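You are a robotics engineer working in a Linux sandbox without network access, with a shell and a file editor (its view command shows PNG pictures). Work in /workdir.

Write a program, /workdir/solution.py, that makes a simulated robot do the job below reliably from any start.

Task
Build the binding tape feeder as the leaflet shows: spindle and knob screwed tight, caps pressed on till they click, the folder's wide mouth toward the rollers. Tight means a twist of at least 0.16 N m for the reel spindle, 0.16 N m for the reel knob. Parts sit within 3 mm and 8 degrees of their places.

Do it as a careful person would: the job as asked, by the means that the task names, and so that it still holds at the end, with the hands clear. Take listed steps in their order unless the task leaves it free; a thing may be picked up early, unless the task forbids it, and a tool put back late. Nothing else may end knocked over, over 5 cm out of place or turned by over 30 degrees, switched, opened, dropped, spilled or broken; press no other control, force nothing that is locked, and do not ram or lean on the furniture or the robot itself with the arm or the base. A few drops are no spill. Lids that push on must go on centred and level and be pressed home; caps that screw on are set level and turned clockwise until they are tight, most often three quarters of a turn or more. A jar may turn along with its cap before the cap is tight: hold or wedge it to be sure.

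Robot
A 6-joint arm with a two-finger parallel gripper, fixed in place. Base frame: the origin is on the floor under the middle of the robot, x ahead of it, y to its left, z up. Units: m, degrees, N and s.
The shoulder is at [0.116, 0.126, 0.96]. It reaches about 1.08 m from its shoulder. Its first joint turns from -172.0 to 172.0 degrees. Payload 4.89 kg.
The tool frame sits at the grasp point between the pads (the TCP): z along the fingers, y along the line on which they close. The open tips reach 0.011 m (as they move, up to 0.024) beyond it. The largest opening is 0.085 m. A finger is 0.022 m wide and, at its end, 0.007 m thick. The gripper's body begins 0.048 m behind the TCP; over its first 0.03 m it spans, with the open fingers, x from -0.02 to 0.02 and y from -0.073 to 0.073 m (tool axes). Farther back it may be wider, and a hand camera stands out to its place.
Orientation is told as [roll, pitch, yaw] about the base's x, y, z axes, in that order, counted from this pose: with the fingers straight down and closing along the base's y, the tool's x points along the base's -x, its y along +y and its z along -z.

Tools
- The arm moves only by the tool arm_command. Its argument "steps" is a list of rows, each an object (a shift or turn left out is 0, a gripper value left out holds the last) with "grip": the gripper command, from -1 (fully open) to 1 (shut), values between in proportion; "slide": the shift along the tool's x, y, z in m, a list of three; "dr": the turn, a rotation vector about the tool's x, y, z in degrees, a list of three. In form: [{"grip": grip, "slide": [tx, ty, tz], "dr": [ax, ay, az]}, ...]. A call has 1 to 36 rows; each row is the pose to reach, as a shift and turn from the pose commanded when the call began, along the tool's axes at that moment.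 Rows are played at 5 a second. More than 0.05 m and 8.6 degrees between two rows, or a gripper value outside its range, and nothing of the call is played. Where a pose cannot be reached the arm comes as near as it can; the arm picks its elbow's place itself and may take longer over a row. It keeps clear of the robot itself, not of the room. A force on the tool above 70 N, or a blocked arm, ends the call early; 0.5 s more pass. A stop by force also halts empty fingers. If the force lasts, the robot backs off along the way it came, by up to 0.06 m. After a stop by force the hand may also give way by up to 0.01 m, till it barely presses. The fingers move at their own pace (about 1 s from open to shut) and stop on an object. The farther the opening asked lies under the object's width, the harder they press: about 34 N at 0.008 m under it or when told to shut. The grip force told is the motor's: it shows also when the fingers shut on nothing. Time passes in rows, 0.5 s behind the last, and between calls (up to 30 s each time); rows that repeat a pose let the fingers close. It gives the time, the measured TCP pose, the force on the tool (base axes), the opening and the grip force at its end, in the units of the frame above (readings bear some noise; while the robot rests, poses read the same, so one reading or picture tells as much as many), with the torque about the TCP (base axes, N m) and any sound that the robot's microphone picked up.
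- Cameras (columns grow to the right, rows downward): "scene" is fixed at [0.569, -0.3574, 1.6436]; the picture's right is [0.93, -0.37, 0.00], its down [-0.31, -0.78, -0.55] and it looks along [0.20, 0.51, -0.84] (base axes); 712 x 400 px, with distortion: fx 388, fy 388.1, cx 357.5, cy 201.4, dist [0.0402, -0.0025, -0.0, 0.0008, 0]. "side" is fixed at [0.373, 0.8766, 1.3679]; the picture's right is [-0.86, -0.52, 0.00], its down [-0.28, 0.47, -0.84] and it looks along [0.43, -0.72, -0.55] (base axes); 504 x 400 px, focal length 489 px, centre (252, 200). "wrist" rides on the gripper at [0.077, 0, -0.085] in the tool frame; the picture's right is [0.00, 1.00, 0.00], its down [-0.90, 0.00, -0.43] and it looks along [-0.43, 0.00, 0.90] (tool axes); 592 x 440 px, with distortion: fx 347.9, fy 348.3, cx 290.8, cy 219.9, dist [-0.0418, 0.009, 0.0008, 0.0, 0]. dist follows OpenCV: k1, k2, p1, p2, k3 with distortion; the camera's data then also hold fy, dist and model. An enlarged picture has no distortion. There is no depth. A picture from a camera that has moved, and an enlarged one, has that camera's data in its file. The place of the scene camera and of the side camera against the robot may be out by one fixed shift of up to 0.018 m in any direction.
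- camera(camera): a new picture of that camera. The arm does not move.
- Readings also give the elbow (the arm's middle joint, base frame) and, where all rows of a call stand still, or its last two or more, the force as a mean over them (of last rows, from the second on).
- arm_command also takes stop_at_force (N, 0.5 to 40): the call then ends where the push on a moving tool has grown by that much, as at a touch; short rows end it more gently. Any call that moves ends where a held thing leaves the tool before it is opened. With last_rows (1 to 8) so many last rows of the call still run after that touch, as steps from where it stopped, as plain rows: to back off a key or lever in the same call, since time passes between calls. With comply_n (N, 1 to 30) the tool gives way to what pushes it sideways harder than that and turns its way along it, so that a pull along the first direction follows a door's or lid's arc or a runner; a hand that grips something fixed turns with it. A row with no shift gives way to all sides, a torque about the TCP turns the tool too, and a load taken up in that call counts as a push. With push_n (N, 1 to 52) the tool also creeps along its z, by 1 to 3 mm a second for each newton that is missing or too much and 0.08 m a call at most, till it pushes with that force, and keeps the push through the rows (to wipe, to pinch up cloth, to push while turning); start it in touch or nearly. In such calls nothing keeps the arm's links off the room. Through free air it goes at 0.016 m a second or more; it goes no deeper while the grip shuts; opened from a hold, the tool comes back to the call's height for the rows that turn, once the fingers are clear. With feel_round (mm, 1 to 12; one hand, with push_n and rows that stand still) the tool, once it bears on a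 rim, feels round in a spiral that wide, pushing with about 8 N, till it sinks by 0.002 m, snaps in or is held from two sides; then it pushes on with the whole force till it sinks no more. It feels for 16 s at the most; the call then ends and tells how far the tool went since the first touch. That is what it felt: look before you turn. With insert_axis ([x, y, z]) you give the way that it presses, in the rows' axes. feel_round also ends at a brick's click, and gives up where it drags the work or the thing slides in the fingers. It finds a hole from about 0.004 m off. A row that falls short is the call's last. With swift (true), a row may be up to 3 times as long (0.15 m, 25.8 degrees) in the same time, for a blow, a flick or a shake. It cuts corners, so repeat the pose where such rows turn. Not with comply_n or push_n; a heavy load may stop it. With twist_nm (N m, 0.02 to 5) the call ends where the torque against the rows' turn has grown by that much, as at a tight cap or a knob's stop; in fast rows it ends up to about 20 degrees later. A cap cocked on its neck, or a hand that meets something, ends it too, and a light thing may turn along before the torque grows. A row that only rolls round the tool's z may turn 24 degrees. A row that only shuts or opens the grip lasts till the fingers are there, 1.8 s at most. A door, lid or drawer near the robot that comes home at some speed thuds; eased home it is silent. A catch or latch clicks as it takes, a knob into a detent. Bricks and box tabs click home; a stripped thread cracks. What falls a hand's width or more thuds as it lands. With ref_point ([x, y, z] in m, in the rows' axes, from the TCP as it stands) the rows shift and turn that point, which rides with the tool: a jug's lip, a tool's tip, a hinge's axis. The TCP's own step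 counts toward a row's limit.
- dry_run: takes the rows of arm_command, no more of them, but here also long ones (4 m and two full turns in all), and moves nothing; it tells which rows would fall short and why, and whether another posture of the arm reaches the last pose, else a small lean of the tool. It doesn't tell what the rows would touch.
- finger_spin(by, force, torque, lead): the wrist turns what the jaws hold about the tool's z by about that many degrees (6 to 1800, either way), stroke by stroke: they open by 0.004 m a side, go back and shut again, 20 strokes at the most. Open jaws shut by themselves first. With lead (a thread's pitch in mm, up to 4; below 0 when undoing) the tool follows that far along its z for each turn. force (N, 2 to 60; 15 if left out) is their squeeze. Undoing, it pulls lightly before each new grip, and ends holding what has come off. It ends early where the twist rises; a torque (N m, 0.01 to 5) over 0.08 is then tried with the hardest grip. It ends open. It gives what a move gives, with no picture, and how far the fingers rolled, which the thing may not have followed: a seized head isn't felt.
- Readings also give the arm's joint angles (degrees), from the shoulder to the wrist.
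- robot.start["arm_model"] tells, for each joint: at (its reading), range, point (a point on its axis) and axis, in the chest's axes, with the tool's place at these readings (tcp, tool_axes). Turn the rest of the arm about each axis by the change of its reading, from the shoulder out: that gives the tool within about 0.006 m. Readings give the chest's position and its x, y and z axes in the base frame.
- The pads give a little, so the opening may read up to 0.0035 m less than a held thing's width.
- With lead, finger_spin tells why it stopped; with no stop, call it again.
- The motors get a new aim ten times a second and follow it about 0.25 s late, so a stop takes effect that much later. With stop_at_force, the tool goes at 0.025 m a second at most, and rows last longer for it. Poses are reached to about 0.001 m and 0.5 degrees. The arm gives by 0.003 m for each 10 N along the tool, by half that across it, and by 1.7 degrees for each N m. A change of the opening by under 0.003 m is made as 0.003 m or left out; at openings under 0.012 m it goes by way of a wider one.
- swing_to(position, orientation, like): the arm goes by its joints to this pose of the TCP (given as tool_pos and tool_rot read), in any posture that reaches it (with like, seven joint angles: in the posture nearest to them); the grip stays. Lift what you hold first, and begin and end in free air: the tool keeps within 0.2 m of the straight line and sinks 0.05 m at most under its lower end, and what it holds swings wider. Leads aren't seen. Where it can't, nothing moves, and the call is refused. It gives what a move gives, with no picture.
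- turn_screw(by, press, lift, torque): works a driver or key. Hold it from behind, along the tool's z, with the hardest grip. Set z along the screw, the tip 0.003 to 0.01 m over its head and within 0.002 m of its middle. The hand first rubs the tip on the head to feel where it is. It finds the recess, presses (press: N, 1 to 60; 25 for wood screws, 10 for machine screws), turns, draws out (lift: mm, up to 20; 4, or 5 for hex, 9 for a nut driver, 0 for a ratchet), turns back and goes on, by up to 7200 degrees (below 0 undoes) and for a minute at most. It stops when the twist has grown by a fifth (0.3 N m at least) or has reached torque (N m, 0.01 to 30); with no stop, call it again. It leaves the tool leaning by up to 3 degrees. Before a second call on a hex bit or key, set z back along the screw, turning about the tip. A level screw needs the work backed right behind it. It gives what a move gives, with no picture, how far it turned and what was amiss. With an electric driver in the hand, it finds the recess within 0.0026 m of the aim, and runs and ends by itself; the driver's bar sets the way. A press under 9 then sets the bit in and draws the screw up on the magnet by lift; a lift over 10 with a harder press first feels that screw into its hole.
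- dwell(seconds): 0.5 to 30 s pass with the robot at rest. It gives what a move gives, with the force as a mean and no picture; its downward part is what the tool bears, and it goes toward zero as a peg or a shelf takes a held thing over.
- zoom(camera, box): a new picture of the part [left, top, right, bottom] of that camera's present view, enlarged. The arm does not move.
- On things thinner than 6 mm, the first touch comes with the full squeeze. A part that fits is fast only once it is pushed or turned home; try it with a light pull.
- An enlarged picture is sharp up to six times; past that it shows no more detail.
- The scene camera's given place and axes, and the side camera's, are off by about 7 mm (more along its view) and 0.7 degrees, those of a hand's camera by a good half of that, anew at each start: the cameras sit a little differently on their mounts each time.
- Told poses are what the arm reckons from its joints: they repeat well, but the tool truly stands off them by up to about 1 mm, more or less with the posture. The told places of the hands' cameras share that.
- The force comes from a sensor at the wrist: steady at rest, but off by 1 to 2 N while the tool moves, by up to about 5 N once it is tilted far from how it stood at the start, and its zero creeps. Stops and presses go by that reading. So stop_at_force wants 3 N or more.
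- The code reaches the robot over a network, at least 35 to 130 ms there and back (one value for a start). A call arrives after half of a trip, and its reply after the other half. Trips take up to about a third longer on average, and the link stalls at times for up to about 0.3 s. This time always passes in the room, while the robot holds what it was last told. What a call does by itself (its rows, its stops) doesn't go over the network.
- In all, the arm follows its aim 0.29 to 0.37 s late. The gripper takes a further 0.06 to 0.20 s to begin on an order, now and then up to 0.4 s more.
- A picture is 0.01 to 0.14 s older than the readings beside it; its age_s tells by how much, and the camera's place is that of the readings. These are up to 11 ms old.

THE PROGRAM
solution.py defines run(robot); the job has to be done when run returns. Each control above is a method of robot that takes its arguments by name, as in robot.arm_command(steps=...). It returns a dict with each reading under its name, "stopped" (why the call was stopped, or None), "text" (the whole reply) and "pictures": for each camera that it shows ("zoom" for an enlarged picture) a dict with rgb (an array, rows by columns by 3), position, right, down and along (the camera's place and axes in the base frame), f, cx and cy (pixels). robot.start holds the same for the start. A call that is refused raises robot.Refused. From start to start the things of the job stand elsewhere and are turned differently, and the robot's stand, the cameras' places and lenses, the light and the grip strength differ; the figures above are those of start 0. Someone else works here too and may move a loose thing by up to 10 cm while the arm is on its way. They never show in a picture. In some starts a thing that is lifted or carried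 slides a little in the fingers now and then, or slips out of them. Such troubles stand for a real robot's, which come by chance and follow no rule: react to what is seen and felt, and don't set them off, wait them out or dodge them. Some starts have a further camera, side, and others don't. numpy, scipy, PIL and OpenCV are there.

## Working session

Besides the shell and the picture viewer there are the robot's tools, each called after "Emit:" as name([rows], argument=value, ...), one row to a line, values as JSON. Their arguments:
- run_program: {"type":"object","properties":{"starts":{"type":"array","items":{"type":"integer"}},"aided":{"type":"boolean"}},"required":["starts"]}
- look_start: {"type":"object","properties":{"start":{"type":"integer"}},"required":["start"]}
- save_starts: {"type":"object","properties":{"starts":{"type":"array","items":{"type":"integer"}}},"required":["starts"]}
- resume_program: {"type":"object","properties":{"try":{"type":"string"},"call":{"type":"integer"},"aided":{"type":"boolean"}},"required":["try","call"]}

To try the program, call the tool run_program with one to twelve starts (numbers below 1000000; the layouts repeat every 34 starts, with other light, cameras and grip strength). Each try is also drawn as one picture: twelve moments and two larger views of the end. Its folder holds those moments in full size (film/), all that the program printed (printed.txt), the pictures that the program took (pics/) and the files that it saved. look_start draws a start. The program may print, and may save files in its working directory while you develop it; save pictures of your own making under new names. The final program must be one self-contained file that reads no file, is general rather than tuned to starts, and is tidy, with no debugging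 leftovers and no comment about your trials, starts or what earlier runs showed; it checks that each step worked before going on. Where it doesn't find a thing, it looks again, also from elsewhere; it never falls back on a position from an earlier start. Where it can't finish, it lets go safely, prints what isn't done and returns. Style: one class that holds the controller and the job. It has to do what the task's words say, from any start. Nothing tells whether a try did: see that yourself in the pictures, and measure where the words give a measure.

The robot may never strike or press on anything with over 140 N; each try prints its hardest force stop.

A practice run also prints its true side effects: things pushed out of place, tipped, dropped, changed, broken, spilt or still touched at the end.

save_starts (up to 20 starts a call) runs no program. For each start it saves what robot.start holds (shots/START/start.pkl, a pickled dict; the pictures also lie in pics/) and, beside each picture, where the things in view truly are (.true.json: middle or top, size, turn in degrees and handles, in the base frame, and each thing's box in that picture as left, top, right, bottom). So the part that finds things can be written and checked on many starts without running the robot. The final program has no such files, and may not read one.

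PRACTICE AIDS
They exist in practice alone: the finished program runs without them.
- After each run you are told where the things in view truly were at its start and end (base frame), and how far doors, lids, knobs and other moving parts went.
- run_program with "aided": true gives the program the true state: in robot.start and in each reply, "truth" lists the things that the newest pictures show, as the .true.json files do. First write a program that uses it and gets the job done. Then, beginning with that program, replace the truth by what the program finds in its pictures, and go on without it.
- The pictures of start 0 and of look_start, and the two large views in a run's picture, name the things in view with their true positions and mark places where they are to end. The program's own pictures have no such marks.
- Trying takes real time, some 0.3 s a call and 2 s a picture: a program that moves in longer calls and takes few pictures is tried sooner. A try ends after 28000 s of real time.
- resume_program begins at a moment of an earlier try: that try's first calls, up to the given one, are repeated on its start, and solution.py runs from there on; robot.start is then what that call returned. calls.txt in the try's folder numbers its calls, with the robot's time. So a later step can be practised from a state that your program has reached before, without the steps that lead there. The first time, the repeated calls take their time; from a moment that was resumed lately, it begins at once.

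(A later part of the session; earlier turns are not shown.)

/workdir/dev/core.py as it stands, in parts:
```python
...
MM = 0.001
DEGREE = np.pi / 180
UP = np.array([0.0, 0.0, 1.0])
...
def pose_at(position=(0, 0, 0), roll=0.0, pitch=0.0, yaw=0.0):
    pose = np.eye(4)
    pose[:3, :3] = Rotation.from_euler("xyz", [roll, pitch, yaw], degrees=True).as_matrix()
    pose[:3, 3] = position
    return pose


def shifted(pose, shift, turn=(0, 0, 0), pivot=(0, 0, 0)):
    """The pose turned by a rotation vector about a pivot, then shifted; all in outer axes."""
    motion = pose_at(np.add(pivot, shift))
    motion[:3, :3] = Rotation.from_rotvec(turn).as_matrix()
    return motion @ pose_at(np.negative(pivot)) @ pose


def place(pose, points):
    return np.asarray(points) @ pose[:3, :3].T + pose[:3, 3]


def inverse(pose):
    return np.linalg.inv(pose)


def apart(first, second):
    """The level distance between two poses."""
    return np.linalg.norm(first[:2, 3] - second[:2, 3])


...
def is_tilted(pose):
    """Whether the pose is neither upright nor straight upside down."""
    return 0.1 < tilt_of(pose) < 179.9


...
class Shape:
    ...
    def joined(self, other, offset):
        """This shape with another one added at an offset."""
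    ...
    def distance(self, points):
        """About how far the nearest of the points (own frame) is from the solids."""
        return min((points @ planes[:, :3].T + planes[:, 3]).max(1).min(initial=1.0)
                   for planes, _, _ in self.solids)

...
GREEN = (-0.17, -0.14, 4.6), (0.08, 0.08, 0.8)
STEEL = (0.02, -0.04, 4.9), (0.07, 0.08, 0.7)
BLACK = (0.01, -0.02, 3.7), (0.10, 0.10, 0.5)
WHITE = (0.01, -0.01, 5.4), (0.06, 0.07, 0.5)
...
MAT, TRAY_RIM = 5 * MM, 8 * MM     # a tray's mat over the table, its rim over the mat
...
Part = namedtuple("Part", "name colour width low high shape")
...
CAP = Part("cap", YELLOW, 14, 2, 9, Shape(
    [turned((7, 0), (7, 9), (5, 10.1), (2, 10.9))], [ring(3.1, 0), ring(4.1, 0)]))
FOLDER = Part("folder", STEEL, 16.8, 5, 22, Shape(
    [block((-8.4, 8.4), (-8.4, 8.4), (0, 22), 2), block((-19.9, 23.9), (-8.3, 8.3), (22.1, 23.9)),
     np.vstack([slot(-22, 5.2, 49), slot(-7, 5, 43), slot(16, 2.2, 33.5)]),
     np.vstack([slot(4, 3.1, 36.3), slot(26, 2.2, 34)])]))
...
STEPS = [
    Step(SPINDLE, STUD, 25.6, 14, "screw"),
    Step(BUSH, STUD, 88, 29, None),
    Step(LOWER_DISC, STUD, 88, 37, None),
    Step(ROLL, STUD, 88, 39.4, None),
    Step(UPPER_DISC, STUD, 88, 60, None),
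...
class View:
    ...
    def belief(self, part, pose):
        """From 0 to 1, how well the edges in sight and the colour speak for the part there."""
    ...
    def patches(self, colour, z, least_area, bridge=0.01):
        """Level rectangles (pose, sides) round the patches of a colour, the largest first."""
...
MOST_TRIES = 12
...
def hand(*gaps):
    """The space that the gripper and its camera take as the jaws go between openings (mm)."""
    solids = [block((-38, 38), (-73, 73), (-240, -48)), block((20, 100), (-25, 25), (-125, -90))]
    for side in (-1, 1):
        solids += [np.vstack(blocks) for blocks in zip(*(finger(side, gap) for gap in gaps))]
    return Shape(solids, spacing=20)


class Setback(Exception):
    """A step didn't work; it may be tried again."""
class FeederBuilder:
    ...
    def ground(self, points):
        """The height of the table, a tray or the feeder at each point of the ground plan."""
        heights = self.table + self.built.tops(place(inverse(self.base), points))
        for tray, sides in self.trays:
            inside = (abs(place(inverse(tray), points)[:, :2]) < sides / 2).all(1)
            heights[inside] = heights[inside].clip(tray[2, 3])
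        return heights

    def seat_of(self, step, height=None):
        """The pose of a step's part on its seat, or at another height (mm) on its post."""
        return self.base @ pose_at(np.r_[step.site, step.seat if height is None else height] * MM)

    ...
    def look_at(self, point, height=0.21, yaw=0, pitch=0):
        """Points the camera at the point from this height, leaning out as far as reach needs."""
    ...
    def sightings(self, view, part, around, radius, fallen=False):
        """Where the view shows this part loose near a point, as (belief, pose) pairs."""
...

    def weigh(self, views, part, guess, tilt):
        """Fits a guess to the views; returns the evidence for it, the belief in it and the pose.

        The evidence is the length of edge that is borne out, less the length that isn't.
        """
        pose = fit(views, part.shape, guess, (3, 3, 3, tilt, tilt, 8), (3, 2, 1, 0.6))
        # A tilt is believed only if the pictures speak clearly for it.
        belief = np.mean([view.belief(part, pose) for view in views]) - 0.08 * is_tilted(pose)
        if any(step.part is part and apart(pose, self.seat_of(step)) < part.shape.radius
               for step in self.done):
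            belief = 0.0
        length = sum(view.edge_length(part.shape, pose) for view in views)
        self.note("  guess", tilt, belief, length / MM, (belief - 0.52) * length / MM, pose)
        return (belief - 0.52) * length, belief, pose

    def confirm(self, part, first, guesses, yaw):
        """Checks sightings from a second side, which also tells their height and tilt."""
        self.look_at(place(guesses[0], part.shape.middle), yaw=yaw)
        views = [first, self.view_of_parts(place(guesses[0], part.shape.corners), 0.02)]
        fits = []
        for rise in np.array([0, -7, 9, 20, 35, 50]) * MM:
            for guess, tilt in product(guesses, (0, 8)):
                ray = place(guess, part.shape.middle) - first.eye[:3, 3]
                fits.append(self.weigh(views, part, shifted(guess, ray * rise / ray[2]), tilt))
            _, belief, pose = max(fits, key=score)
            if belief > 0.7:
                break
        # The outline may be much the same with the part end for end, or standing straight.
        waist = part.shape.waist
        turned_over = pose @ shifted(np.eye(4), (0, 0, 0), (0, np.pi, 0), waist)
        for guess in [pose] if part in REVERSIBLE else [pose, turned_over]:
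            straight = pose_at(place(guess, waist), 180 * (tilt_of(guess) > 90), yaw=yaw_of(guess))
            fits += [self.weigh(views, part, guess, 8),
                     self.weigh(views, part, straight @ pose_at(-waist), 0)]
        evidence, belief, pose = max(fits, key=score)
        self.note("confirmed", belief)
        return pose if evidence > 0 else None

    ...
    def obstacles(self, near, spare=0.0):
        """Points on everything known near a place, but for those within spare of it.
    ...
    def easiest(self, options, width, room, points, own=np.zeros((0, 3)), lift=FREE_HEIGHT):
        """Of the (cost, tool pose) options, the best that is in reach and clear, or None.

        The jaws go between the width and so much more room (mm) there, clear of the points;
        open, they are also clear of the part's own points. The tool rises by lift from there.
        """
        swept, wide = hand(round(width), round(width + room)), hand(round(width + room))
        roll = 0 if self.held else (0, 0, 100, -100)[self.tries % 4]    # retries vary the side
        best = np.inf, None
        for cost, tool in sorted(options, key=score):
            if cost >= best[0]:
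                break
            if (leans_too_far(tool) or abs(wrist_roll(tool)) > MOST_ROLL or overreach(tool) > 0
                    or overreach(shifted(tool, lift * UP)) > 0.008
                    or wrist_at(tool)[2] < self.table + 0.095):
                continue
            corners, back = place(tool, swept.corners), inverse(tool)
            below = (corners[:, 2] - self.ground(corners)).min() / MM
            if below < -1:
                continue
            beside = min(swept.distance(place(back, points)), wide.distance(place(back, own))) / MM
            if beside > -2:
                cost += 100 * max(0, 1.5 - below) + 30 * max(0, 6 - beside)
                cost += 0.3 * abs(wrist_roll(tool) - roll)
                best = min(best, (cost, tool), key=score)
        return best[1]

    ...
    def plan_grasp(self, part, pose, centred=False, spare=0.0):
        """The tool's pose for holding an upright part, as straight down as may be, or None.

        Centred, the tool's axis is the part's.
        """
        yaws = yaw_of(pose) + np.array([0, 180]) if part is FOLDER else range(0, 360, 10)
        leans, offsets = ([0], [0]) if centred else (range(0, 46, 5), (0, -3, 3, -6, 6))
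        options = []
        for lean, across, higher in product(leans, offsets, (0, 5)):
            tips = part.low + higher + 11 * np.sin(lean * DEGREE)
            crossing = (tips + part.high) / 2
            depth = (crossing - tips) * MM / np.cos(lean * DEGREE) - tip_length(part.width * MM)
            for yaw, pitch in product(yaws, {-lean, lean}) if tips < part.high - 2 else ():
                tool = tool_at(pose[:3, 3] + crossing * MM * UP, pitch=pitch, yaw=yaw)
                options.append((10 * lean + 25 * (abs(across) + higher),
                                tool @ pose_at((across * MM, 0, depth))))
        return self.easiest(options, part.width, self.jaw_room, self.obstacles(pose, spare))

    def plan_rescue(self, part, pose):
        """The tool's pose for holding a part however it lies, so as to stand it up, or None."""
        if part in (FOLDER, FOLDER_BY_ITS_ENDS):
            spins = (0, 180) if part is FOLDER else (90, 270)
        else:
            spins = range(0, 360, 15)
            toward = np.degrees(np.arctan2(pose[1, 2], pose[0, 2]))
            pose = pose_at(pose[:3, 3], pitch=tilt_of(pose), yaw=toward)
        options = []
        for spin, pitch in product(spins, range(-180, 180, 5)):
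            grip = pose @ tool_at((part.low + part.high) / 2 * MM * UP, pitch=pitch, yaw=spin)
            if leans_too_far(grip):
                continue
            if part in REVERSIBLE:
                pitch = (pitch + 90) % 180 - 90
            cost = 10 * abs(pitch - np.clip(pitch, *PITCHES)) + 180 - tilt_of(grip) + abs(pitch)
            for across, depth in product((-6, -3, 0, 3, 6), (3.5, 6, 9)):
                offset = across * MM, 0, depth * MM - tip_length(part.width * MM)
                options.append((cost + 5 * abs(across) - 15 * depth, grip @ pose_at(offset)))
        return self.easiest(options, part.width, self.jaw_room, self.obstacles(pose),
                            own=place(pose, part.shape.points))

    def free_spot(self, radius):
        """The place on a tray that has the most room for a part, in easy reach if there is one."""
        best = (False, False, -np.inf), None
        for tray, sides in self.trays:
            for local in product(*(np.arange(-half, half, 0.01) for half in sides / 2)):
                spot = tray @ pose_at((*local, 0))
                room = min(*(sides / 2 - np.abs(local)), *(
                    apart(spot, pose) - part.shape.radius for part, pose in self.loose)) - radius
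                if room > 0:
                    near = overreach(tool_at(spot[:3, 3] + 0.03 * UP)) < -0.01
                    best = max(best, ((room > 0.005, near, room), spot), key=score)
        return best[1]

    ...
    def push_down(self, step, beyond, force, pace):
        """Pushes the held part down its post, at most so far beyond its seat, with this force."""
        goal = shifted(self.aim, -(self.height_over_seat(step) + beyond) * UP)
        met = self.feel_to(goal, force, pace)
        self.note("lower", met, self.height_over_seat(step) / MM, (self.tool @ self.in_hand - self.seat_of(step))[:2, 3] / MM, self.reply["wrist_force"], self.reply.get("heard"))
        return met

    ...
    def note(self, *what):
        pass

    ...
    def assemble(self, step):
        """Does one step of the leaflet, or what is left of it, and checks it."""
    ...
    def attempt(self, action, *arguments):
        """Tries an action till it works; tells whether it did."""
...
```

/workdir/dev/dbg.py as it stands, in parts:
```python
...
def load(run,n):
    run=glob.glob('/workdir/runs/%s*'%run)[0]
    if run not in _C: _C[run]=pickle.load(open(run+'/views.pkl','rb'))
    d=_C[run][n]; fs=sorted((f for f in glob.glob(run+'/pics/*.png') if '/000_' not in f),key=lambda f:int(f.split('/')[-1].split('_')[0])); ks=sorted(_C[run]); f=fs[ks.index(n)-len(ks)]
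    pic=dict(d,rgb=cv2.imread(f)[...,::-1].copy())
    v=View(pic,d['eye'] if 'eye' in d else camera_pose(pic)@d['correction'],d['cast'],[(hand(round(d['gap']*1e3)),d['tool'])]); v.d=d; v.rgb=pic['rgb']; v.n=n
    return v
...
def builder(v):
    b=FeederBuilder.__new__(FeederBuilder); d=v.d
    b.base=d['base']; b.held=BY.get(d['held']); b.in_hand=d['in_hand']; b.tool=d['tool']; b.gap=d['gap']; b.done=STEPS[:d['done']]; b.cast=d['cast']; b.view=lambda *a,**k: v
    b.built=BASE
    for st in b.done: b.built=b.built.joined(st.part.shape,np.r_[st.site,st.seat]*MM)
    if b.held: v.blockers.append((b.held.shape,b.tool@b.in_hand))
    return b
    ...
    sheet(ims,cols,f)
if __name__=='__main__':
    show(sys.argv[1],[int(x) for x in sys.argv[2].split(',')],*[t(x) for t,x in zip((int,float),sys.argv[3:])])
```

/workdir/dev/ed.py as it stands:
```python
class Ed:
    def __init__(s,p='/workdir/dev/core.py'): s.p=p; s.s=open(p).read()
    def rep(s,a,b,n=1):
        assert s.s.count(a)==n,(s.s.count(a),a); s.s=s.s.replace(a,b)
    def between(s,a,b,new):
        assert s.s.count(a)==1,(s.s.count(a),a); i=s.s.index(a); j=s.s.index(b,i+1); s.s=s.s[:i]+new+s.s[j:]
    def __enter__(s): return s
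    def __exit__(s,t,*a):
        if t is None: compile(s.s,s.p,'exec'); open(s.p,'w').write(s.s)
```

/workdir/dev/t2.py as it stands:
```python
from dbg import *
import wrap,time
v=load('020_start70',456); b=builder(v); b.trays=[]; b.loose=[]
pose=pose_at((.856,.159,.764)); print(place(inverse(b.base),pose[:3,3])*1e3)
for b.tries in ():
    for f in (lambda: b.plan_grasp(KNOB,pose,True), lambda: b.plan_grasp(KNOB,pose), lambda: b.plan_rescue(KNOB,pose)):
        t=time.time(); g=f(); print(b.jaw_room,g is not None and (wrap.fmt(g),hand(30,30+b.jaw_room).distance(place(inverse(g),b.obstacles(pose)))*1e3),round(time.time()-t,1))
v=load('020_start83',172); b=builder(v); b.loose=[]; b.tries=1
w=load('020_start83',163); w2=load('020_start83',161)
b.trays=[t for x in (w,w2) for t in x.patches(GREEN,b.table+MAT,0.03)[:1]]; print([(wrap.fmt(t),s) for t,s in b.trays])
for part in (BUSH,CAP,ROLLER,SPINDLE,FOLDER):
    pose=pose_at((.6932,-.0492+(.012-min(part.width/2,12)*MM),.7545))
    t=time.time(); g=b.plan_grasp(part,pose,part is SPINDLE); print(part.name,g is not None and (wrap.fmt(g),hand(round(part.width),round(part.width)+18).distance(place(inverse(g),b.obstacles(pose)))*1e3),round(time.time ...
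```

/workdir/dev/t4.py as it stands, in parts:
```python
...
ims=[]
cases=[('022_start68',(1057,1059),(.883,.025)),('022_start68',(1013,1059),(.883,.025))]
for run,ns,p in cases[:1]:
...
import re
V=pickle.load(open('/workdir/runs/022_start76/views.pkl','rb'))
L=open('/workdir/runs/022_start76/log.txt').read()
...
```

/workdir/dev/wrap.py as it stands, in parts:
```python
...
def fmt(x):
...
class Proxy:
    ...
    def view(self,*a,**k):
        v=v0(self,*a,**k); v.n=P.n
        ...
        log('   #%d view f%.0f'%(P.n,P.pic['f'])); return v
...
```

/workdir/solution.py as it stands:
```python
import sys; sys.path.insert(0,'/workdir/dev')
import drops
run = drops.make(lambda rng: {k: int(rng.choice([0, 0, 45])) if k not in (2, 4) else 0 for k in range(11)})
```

View /workdir/dev/m.png

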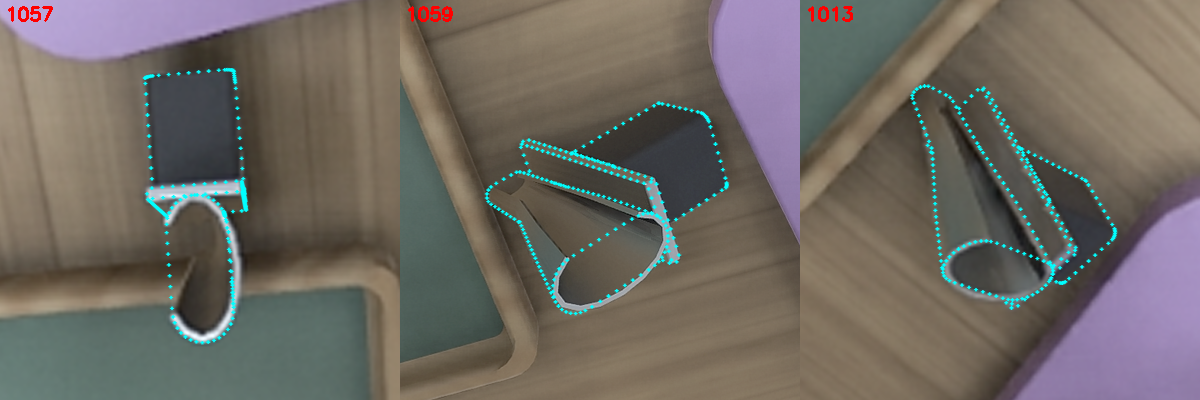

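```bash
cd /workdir/dev; cat > e2.py <<'E'
from ed import Ed
with Ed() as e:
    e.rep('''BLACK = (''','''DARK_STEEL = (0.02, -0.04, 4.4), (0.08, 0.10, 0.9)
BLACK = (''')
    e.rep('Part("folder", STEEL,','Part("folder", DARK_STEEL,')
    e.between('''        # A tilt is believed only''','''        length = sum(''','''        belief = np.mean([view.belief(part, pose) for view in views]) - self.doubt(part, pose)
''')
    e.rep('''    def weigh(self, views''','''    def doubt(self, part, pose):
        """How much more clearly the pictures must speak for a pose that is unlikely in itself."""
        corners = place(pose, part.shape.corners)
        sunk = corners[:, 2].min() < self.table - 5 * MM
        afloat = (corners[:, 2] - self.ground(corners)).min() > 6 * MM
        fitted = any(step.part is part and apart(pose, self.seat_of(step)) < part.shape.radius
                     for step in self.done)
        return 0.08 * is_tilted(pose) + 0.15 * afloat + (sunk or fitted)

    def weigh(self, views''')
    e.rep('''        return self.easiest(options, part.width, self.jaw_room, self.obstacles(pose),
                            own=place(pose, part.shape.points))
''','''        # In a narrow gap the jaws may come askew: they turn the part into line as they close.
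        points, own = self.obstacles(pose), place(pose, part.shape.points)
        for skew in np.radians([0, 20, -20, 40, -40, 65, -65]):
            askew = [(cost, shifted(tool, (0, 0, 0), skew * UP, place(pose, part.shape.waist)))
                     for cost, tool in options]
            tool = self.easiest(askew, part.width, self.jaw_room, points, own)
            if tool is not None:
                break
        return tool
''')
E
python3 e2.py; cat > t5.py <<'E'
from dbg import *
import wrap,time,re
def trays(run,b,n):
    V=_V(run); ns=[k for k in V if k<n and V[k]['f']<360]
    out=[]
    for k in ns[::-1][:12]:
        v=load(run,k)
        if abs(v.eye[2,3]-b.table-MAT-.32)<.004: out+=v.patches(GREEN,b.table+MAT,0.03)[:1]
        if len(out)==2: break
    return out
def _V(run): return pickle.load(open('/workdir/runs/%s/views.pkl'%run,'rb'))
if __name__=='__main__':
    run='022_start83'; n=max(_V(run)); b=builder(load(run,n)); b.trays=trays(run,b,n); b.loose=[]; print([(wrap.fmt(t),s) for t,s in b.trays])
    pose=pose_at((.7973,-.0202,.757),pitch=90,yaw=217.5)
    for b.tries in (1,2):
        t=time.time(); g=b.plan_rescue(CAP,pose); print(g is not None and (wrap.fmt(g),hand(14,14+b.jaw_room).distance(place(inverse(g),b.obstacles(pose)))*1e3),round(time.time()-t,1))
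    for run,n,n2,p in (('022_start68',1013,1059,(.883,.046)),('022_start68',1057,1059,(.883,.046)),('022_start76',1050,None,(.87,.06))):
        v=load(run,n); b=builder(v); b.trays=trays(run,b,n); b.tries=1; v.blockers.append((b.built,b.base)); b.note=lambda *a:None
        t=time.time(); f=sorted(b.sightings(v,FOLDER,np.r_[p,b.table+MAT],.13,True),key=score,reverse=True)
        print(n,[(round(s,2),wrap.fmt(q)) for s,q in f[:3]],round(time.time()-t))
        if n2 and f:
            z=load(run,n2); b.view=lambda *a,**k:z; b.look_at=lambda *a,**k:None; b.note=lambda *a: a[0]=='confirmed' and print(a)
            print(wrap.fmt(b.confirm(FOLDER,v,[q for _,q in f[:5]],0)))
E
python3 t5.py
```

```text
[('<[ 728.1 -179.   754.4] yaw89.1 up[0. 0. 1.]>', array([0.28, 0.2 ])), ('<[732.7 407.3 754.4] yaw90.0 up[0. 0. 1.]>', array([0.28, 0.2 ]))]
('<[793.1 -25.3 778.5] yaw-102.5 up[ 0.07  0.33 -0.94]>', np.float64(-1.9184514199280696)) 16.9
('<[799.2 -14.3 775.5] yaw-122.5 up[-0.14 -0.22 -0.97]>', np.float64(-1.7945873707863498)) 11.8
1013 [(np.float64(0.68), '<[883.2  44.8 757.2] yaw-88.0 up[-0.02 -0.78  0.62]>')] 26
('confirmed', np.float64(0.5646412556449886))
<[883.5  45.2 756.3] yaw-90.9 up[-0.02 -0.79  0.61]>
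1057 [(np.float64(0.6), '<[882.8  48.1 759. ] yaw-96.0 up[-0.01 -0.85  0.52]>'), (np.float64(0.51), '<[883.1  46.2 756.7] yaw87.9 up[-0.04 -0.85  0.52]>'), (np.float64(0.48), '<[883.6  61.7 767.5] yaw85.4 up[-0.01 -0.98  0.18]>')] 26
('confirmed', np.float64(0.6986674821483306))
<[882.9  45.4 757.6] yaw-91.3 up[-0.01 -0.8   0.6 ]>
1050 [(np.float64(0.57), '<[859.6  54.1 772.1] yaw-106.6 up[0.23 0.97 0.05]>')] 26
```

```bash
cd /workdir/dev; cat > e2.py <<'E'
from ed import Ed
with Ed() as e:
    e.between('''        # In a narrow gap the jaws''','''    def free_spot''','''        # In a narrow gap the jaws may come askew: they turn the part into line as they close.
        for skew in (20, -20, 40, -40, 65, -65):
            turn = shifted(np.eye(4), (0, 0, 0), skew * DEGREE * UP, place(pose, part.shape.waist))
            options += [(cost + 8 * abs(skew), turn @ tool) for cost, tool in square]
        return self.easiest(options, part.width, self.jaw_room, self.obstacles(pose),
                            own=place(pose, part.shape.points))

''')
    e.rep('''        options = []
        for spin, pitch in product(spins''','''        square = []
        for spin, pitch in product(spins''')
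    e.rep('''                options.append((cost + 5 * abs(across) - 15 * depth, grip @ pose_at(offset)))
''','''                square.append((cost + 5 * abs(across) - 15 * depth, grip @ pose_at(offset)))
        options = list(square)
''')
    e.rep('''                cost += 100 * max(0, 1.5 - below) + 30 * max(0, 6 - beside)
''','''                cost += 100 * max(0, 1.5 - below) + 30 * max(0, 6 - beside) + 200 * max(0, -beside)
''')
E
python3 e2.py; sed -i 's/^    for run,n,n2,p in (/    for run,n,n2,p in () and (/' t5.py; python3 t5.py; sed -i 's/^for b.tries in ():/for b.tries in (1,2):/' t2.py; python3 t2.py
```

```text
[('<[ 728.1 -179.   754.4] yaw89.1 up[0. 0. 1.]>', array([0.28, 0.2 ])), ('<[732.7 407.3 754.4] yaw90.0 up[0. 0. 1.]>', array([0.28, 0.2 ]))]
('<[795.1 -16.3 777.1] yaw-102.5 up[-0.02 -0.09 -1.  ]>', np.float64(-0.042607389249594424)) 18.7
('<[793.9 -21.6 778.5] yaw-102.5 up[ 0.04  0.17 -0.98]>', np.float64(-0.058557136539062055)) 13.5
[ 10.92 -11.3   14.21]
18 False 0.1
18 ('<[848.2 149.8 796.6] yaw-130.0 up[ 0.27  0.32 -0.91]>', np.float64(0.7982896888586027)) 7.6
18 ('<[848.3 151.3 790.7] yaw-135.0 up[ 0.18  0.18 -0.97]>', np.float64(0.5610867750092292)) 24.5
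7 False 0.3
7 ('<[848.8 146.5 791.3] yaw60.0 up[ 0.35  0.61 -0.71]>', np.float64(2.950531098490708)) 7.1
7 ('<[848.3 151.3 790.7] yaw-135.0 up[ 0.18  0.18 -0.97]>', np.float64(0.5610867750092292)) 22.1
[('<[ 728.2 -179.6  754.2] yaw89.1 up[0. 0. 1.]>', array([0.28, 0.2 ])), ('<[ 728.2 -181.4  754.2] yaw88.9 up[0. 0. 1.]>', array([0.29, 0.2 ]))]
bush ('<[693.2 -55.2 779.8] yaw90.0 up[ 0.  0. -1.]>', np.float64(6.390028630635554)) 0.7
cap ('<[693.2 -50.2 780.7] yaw90.0 up[ 0.  0. -1.]>', np.float64(1.524356501510251)) 2.0
roller ('<[693.2 -46.2 791.6] yaw160.0 up[ 0.  0. -1.]>', np.float64(5.270781506128204)) 0.8
spindle ('<[693.2 -49.2 784.2] yaw90.0 up[ 0.  0. -1.]>', np.float64(0.4571925660729025)) 0.1
folder ('<[693.2 -45.6 788.7] yaw180.0 up[ 0.  0. -1.]>', np.float64(2.276666516178558)) 0.1
```

```bash
cd /workdir/dev; cat > resume.py <<'E'
"""Practice: go on from a moment of an earlier try; state from that try's views.pkl."""
import pickle, numpy as np, core, wrap
from core import *
def make(run,n):
    V=pickle.load(open('/workdir/runs/%s/views.pkl'%run,'rb')); d=V[min(k for k in V if k>n)]
    def hook(b):
        b.mount=inverse(d['tool'])@d['eye']; b.cast=d['cast']; b.base=d['base']; b.last_seen=b.tool
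        for st in STEPS[:d['done']]:
            b.done.append(st); b.built=b.built.joined(st.part.shape,np.r_[st.site,st.seat]*MM)
        first=[True]; assemble=b.assemble
        def again(step):
            if first: first.pop(); raise Setback('resumed')
            assemble(step)
        for st in STEPS[d['done']:]:
            if not b.attempt(again,st): break
        b.attempt(b.withdraw); print('done',len(b.done))
    return lambda robot: wrap.run(robot,hook)
E
grep -A1 'DROPPED cap' ../runs/022_start83/log.txt | cut -c1-60; grep -A1 'DROPPED folder' ../runs/022_start68/log.txt | cut -c1-60; cd ..
```

```text
NOTE DROPPED cap 0 <[725.2 -88.1 885.6] yaw161.0 up[-0. -0. 
   #649 t1385 dwell n0 {'seconds': 1} pos[0.7251, -0.0884, 0
NOTE DROPPED folder 45 <[882.7  46.2 890.1] yaw97.5 up[-0.09
   #998 t2149 dwell n0 {'seconds': 1} pos[0.8826, 0.0462, 0.
```

```bash
cd /workdir; cat > solution.py <<'E'
import sys; sys.path.insert(0,'/workdir/dev')
import resume
def run(robot):
    r,n=('022_start83',649) if robot.start['time_s']<1500 else ('022_start68',998)
    resume.make(r,n)(robot)
E
sed -n '648,651p' runs/022_start83/calls.txt | cut -c1-100
```

```text
648 1383.8 s arm_command
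649 1385.4 s dwell
650 1386.7 s arm_command
651 1388.6 s arm_command
```

Emit:
resume_program(try="022_start83", call=649)

```text
start 83: the program ran to its end; ended at 1680 s after 133 calls; force stops 0; side effects: none; picture: runs/023_start83/film.png
truly, at the start (base frame, m): feeder base middle [0.8, 0.115, 0.786], turned -85.0 degrees; nylon bush middle [0.683, -0.076, 0.759], turned -91.0 degrees; lower disc middle [0.77, 0.48, 0.767], turned -90.0 degrees; binding tape roll middle [0.67, 0.405, 0.765], turned -90.0 degrees; upper disc middle [0.77, 0.33, 0.762], turned -90.0 degrees; guide roller middle [0.781, -0.218, 0.768], turned -91.0 degrees; guide roller middle [0.78, -0.278, 0.768], turned -91.0 degrees; tape folder middle [0.682, -0.148, 0.779], turned -91.0 degrees; reel spindle middle [0.783, -0.078, 0.792], turned -91.0 degrees; reel knob middle [0.782, -0.148, 0.763], turned -91.0 degrees; roller cap middle [0.681, -0.226, 0.76], turned -91.0 degrees; roller cap middle [0.68, -0.281, 0.76], turned -91.0 degrees; roller tray middle [0.726, -0.182, 0.756], turned -91.0 degrees
truly, at the end (base frame, m): feeder base middle [0.8, 0.115, 0.786], turned -85.0 degrees; nylon bush middle [0.796, 0.167, 0.783], turned 130.0 degrees; lower disc middle [0.796, 0.167, 0.799], turned -106.0 degrees; binding tape roll middle [0.795, 0.167, 0.8], turned -39.0 degrees; upper disc middle [0.796, 0.167, 0.818], turned -91.0 degrees; guide roller middle [0.78, 0.073, 0.801], turned -44.0 degrees; guide roller middle [0.828, 0.089, 0.801], turned -160.0 degrees; tape folder middle [0.815, 0.029, 0.788], turned -85.0 degrees; reel spindle middle [0.796, 0.167, 0.801], turned 26.0 degrees; reel knob middle [0.796, 0.167, 0.836], turned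 113.0 degrees; roller cap middle [0.78, 0.073, 0.82], turned 161.0 degrees; roller cap middle [0.828, 0.089, 0.82], turned -56.0 degrees; roller tray middle [0.726, -0.182, 0.756], turned -91.0 degrees; tape feeder leaflet middle [1.035, 0.115, 0.883], turned -90.0 degrees; reel tray middle [0.73, 0.405, 0.756], turned -90.0 degrees; pressing board middle [0.985, -0.245, 0.756], turned -90.0 degrees
truly, parts that move: sewing pedal turns from 0 (shut) to 11 (open) degrees: -0 at the start, -0 to -0 on the way, -0 at the end; iron heat dial turns from 0 (shut) to 270 (open) degrees: 0 at the start, 0 to 0 on the way, 0 at the end
Setback: resumed.
done 11
sim 1680s real 173s calls 133
```

Emit:
resume_program(try="022_start68", call=998)

```text
start 68: the program ran to its end; ended at 2332 s after 64 calls; force stops 0; side effects: none; picture: runs/024_start68/film.png
truly, at the start (base frame, m): feeder base middle [0.89, 0.169, 0.786], turned -81.0 degrees; nylon bush middle [0.767, -0.043, 0.759], turned -90.0 degrees; lower disc middle [0.872, 0.55, 0.767], turned -93.0 degrees; binding tape roll middle [0.768, 0.48, 0.765], turned -93.0 degrees; upper disc middle [0.865, 0.4, 0.762], turned -93.0 degrees; guide roller middle [0.867, -0.182, 0.768], turned -90.0 degrees; guide roller middle [0.867, -0.242, 0.768], turned -90.0 degrees; tape folder middle [0.767, -0.115, 0.779], turned -90.0 degrees; reel spindle middle [0.867, -0.042, 0.792], turned -90.0 degrees; reel knob middle [0.867, -0.112, 0.763], turned -90.0 degrees; roller cap middle [0.767, -0.193, 0.76], turned -90.0 degrees; roller cap middle [0.767, -0.248, 0.76], turned -90.0 degrees; roller tray middle [0.812, -0.147, 0.756], turned -90.0 degrees
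truly, at the end (base frame, m): feeder base middle [0.89, 0.169, 0.786], turned -81.0 degrees; nylon bush middle [0.883, 0.221, 0.783], turned 106.0 degrees; lower disc middle [0.882, 0.221, 0.799], turned -51.0 degrees; binding tape roll middle [0.882, 0.221, 0.8], turned -123.0 degrees; upper disc middle [0.882, 0.221, 0.818], turned -103.0 degrees; guide roller middle [0.873, 0.126, 0.801], turned -89.0 degrees; guide roller middle [0.92, 0.146, 0.801], turned -98.0 degrees; tape folder middle [0.912, 0.085, 0.788], turned -81.0 degrees; reel spindle middle [0.882, 0.221, 0.801], turned 70.0 degrees; reel knob middle [0.882, 0.221, 0.836], turned -160.0 degrees; roller cap middle [0.873, 0.126, 0.82], turned -61.0 degrees; roller cap middle [0.92, 0.146, 0.82], turned 24.0 degrees; roller tray middle [0.812, -0.148, 0.756], turned -90.0 degrees; tape feeder leaflet middle [1.135, 0.165, 0.883], turned -90.0 degrees
truly, parts that move: sewing pedal turns from 0 (shut) to 11 (open) degrees: -0 at the start, -0 to -0 on the way, -0 at the end
Setback: resumed.
done 11
sim 2332s real 148s calls 64
```

```bash
cd /workdir; python3 - <<'E'
import pickle,glob,collections,numpy as np
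c=collections.Counter(); 
for f in sorted(glob.glob('shots/*/start.pkl')):
    s=pickle.load(open(f,'rb'))
    m=s['arm_model']; J=m['joints'] if 'joints' in m else m
    c[str((np.round(s['chest position'],2).tolist(),np.round(s['tool_pos'],2).tolist(),np.round(s['tool_rot']).tolist()))]+=1
print(c); print(str(m)[:1100]); print(list(s.keys()))
E
cat runs/0{18,19,20,22}*/log.txt | grep '^   #.* gap' | sed 's/.* gap[0-9.]*\/[0-9]* //; s/stopped in row [0-9]*/stopped/' | cut -c1-70 | sed 's/[0-9.]\+/N/g' | sort | uniq -c | sort -rn | head -20
```

```text
Counter({'([0.0, -0.0, 0.96], [0.44, -0.02, 1.0], [0.0, 0.0, -0.0])': 1, '([0.0, 0.0, 0.96], [0.53, 0.19, 1.06], [0.0, -0.0, -0.0])': 1, '([-0.0, 0.0, 0.96], [0.32, 0.3, 1.08], [0.0, 0.0, 0.0])': 1, '([-0.0, 0.0, 0.96], [0.53, 0.18, 1.11], [0.0, 0.0, 0.0])': 1, '([0.0, -0.0, 0.96], [0.52, 0.19, 1.03], [0.0, 0.0, 0.0])': 1, '([-0.0, -0.0, 0.96], [0.61, 0.01, 1.09], [0.0, -0.0, 0.0])': 1, '([-0.0, 0.0, 0.96], [0.4, 0.24, 1.08], [0.0, -0.0, 0.0])': 1, '([0.0, 0.0, 0.96], [0.46, 0.25, 1.1], [0.0, -0.0, 0.0])': 1, '([0.0, 0.0, 0.96], [0.42, 0.19, 1.02], [-0.0, 0.0, 0.0])': 1, '([-0.0, 0.0, 0.96], [0.48, 0.36, 1.04], [0.0, 0.0, -0.0])': 1, '([0.0, -0.0, 0.96], [0.46, -0.29, 1.08], [0.0, 0.0, 0.0])': 1, '([0.0, 0.0, 0.96], [0.52, -0.26, 1.0], [0.0, 0.0, 0.0])': 1, '([-0.0, -0.0, 0.96], [0.56, -0.1, 1.06], [0.0, 0.0, 0.0])': 1, '([-0.0, -0.0, 0.96], [0.33, -0.29, 1.09], [-0.0, 0.0, 0.0])': 1, '([-0.0, -0.0, 0.96], [0.55, -0.14, 1.05], [0.0, 0.0, -0.0])': 1, '([0.0, 0.0, 0.96], [0.5, -0.36, 1.04], [0.0, 0.0, 0.0])': 1, '([0.0, -0.0, 0.96], [0.55, 0.19, 1.04], [0.0, 0.0, 0.0])': 1, '([0.0, -0.0, 0.96], [0.55, -0.08, 1.1], [0.0, 0.0, 0.0])': 1, '([0.0, -0.0, 0.96], [0.54, -0.1, 1.04], [0.0, 0.0, 0.0])': 1, '([-0.0, -0.0, 0.96], [0.5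, 0.15, 1.1], [0.0, 0.0, 0.0])': 1, '([0.0, 0.0, 0.96], [0.54, 0.35, 1.01], [0.0, 0.0, 0.0])': 1, '([0.0, 0.0, 0.96], [0.53, 0.01, 1.01], [0.0, 0.0, 0.0])': 1, '([-0.0, -0.0, 0.96], [0.57, -0.04, 1.03], [0.0, 0.0, 0.0])': 1, '([-0.0, 0.0, 0.96], [0.43, 0.46, 1.07], [0.0, 0.0, 0.0])': 1, '([-0.0, -0.0, 0.96], [0.48, -0.2, 1.09], [0.0, 0.0, 0.0])': 1, '([-0.0, -0.0, 0.96], [0.44, 0.18, 1.08], [0.0, 0.0, 0.0])': 1, '([0.0, 0.0, 0.96], [0.48, 0.24, 1.06], [0.0, 0.0, -0.0])': 1, '([-0.0, -0.0, 0.96], [0.56, 0.19, 1.09], [0.0, 0.0, 0.0])': 1, '([0.0, 0.0, 0.96], [0.35, 0.33, 1.03], [0.0, 0.0, 0.0])': 1, '([0.0, -0.0, 0.96], [0.44, -0.37, 1.03], [0.0, -0.0, 0.0])': 1, '([0.0, 0.0, 0.96], [0.56, 0.05, 1.08], [0.0, -0.0, 0.0])': 1, '([-0.0, -0.0, 0.96], [0.37, 0.38, 1.01], [0.0, 0.0, -0.0])': 1, '([-0.0, 0.0, 0.96], [0.42, 0.23, 1.03], [0.0, 0.0, 0.0])': 1, '([-0.0, 0.0, 0.96], [0.45, 0.38, 1.05], [0.0, 0.0, 0.0])': 1, '([-0.0, -0.0, 0.96], [0.55, 0.23, 1.02], [0.0, 0.0, 0.0])': 1, '([0.0, -0.0, 0.96], [0.47, 0.21, 1.09], [0.0, 0.0, 0.0])': 1, '([-0.0, 0.0, 0.96], [0.46, -0.17, 1.04], [-0.0, 0.0, 0.0])': 1, '([-0.0, -0.0, 0.96], [0.53, 0.35, 1.06], [0.0, 0.0, 0.0])': 1, '([-0.0, -0.0, 0.96], [0.62, -0.12, 1.02], [0.0, 0.0, 0.0])': 1, '([0.0, 0.0, 0.96], [0.53, 0.19, 1.05], [0.0, 0.0, 0.0])': 1})
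{'at': [6.92, 0.83, 0.0, 103.32, 104.17, 89.97, 6.94], 'range': [[-170.0, 170.0], [-95.0, 112.0], [0.0, 0.0], [2.0, 164.0], [-66.0, 273.0], [-170.0, 170.0], [-175.0, 175.0]], 'point': [[0.06, 0.0, 0.0], [0.0434, 0.137, 0.0], [0.0434, 0.137, 0.0], [0.0653, 0.0077, 0.425], [0.4426, 0.0535, 0.3291], [0.4273, 0.1795, 0.3291], [0.5266, 0.1916, 0.2291]], 'axis': [[0.0, 0.0, 1.0], [-0.1204, 0.9927, 0.0], [0.0, 0.0, 0.0], [-0.1204, 0.9927, 0.0], [0.1204, -0.9927, 0.0], [-0.9927, -0.1204, -0.0002], [0.0001, 0.0005, -1.0]], 'slides': [False, False, False, False, False, False, False], 'tcp': [0.5266, 0.1917, 0.0871], 'tool_axes': [[-1.0, 0.0004, -0.0001], [0.0004, 1.0, 0.0005], [0.0001, 0.0005, -1.0]]}
['stopped', 'text', 'time_s', 'tool_pos', 'tool_rot', 'wrist_force', 'wrist_torque', 'finger_gap', 'grip_force', 'joint angles', 'elbow', 'chest position', 'chest axes', 'pictures', 'arm_model']
  10216  
    334  stopped: the force on the tool changed by as much as was asked; the c
     53 thud 
     43  stopped: the torque grew by the amount asked; the commanded pose is n
     38 snap stopped: the force on the tool changed by as much as was asked; t
      7  stopped: the held thing left the tool; the commanded pose is now the 
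      2 thud stopped: the held thing left the tool; the commanded pose is now 
      1  stopped: the force on the tool passed its limit at N N (the readings
```

```bash
cd /workdir/dev; python3 - <<'E'
import pickle,glob,numpy as np
print({str(np.round(pickle.load(open(f,'rb'))['arm_model']['point'][0],3)+0) for f in glob.glob('../shots/*/start.pkl')})
E
cat > e2.py <<'E'
from ed import Ed
with Ed() as e:
    e.rep('''        for self.tries in range(MOST_TRIES):
            try:''','''        for tries in range(MOST_TRIES):
            self.tries = tries
            try:''')
    e.between('''        for force in (12, 22, 30):''','''    def on_post''','''        for force in (12, 22, 30):
            self.push_down(step, force * 0.6 * MM, force, 0.001)
            if "snap" in self.heard or "click" in self.heard:
                return
        raise Setback("the cap doesn't click")

''')
    e.rep('''        self.look_at(self.base[:3, 3], 0.55)
''','''        self.look_at(self.base[:3, 3], 0.55, (0, 20, -20)[self.tries % 3])
''')
    e.rep('''[tray for tray, _ in self.trays]
''','''[tray for tray, _ in self.trays]
        wider += [shifted(self.base, (-0.1, side, 0)) for side in (-0.35, 0.35)]
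''')
E
python3 e2.py; python3 - <<'E'
for i,l in enumerate(open('/workdir/dev/core.py').read().splitlines()):
    if len(l)>100 and 'self.note(' not in l: print(i+1,l)
E
python3 -m pyflakes core.py 2>&1 | head; python3 -m pycodestyle --max-line-length=100 core.py 2>&1 | head -3
```

```text
{'[0.06 0.   0.  ]'}
212     marks=[slab_rim(0.4, 13.55), ring(2, 25.6, STUD), ring(1.9, 71.5, PIN_A), ring(1.9, 71.5, PIN_B)],
245 HANDLES = {PIN_B: Part("post", PURPLE, 12, 19, 38, None), STUD: Part("stud", STEEL, 6, 16, 25, None)}
326             flat = (flat * (1 + near * (k1 + near * (k2 + near * k3)) + 2 * (flat @ skew)[..., None])
394         return (self.lookup(self.edge_maps(), pixels, bins % self.BINS) * self.frames(pixels)).mean(1)
428         mask = np.uint8(self.lookup(likeness(self.tone, colour), pixels) * self.frames(pixels) > 0.2)
441         """The likeliest poses of a part, from the poses in which it may rest and the grid's spots."""
572             for depth, thickness, start, end in ((11, 8, 0, 15), (11, 14, 15, 34), (18, 38, 34, 72))]
857             grasp = self.plan_grasp(HANDLES[site], self.base @ pose_at(np.r_[site, 0] * MM), spare=0.01)
1024         """How much wider than a part the jaws open to take it (mm); less at times, for tight spots."""
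1210         """Lowers the held part along its post till it bears on its seat, its thread or its catch."""
1264         poses = [fit([view], shape, guess, (0.2, 0.2, 3, 0, 0, 4), (2, 1, 0.6)) for guess in guesses]
python3.13: No module named pyflakes
python3.13: No module named pycodestyle
```

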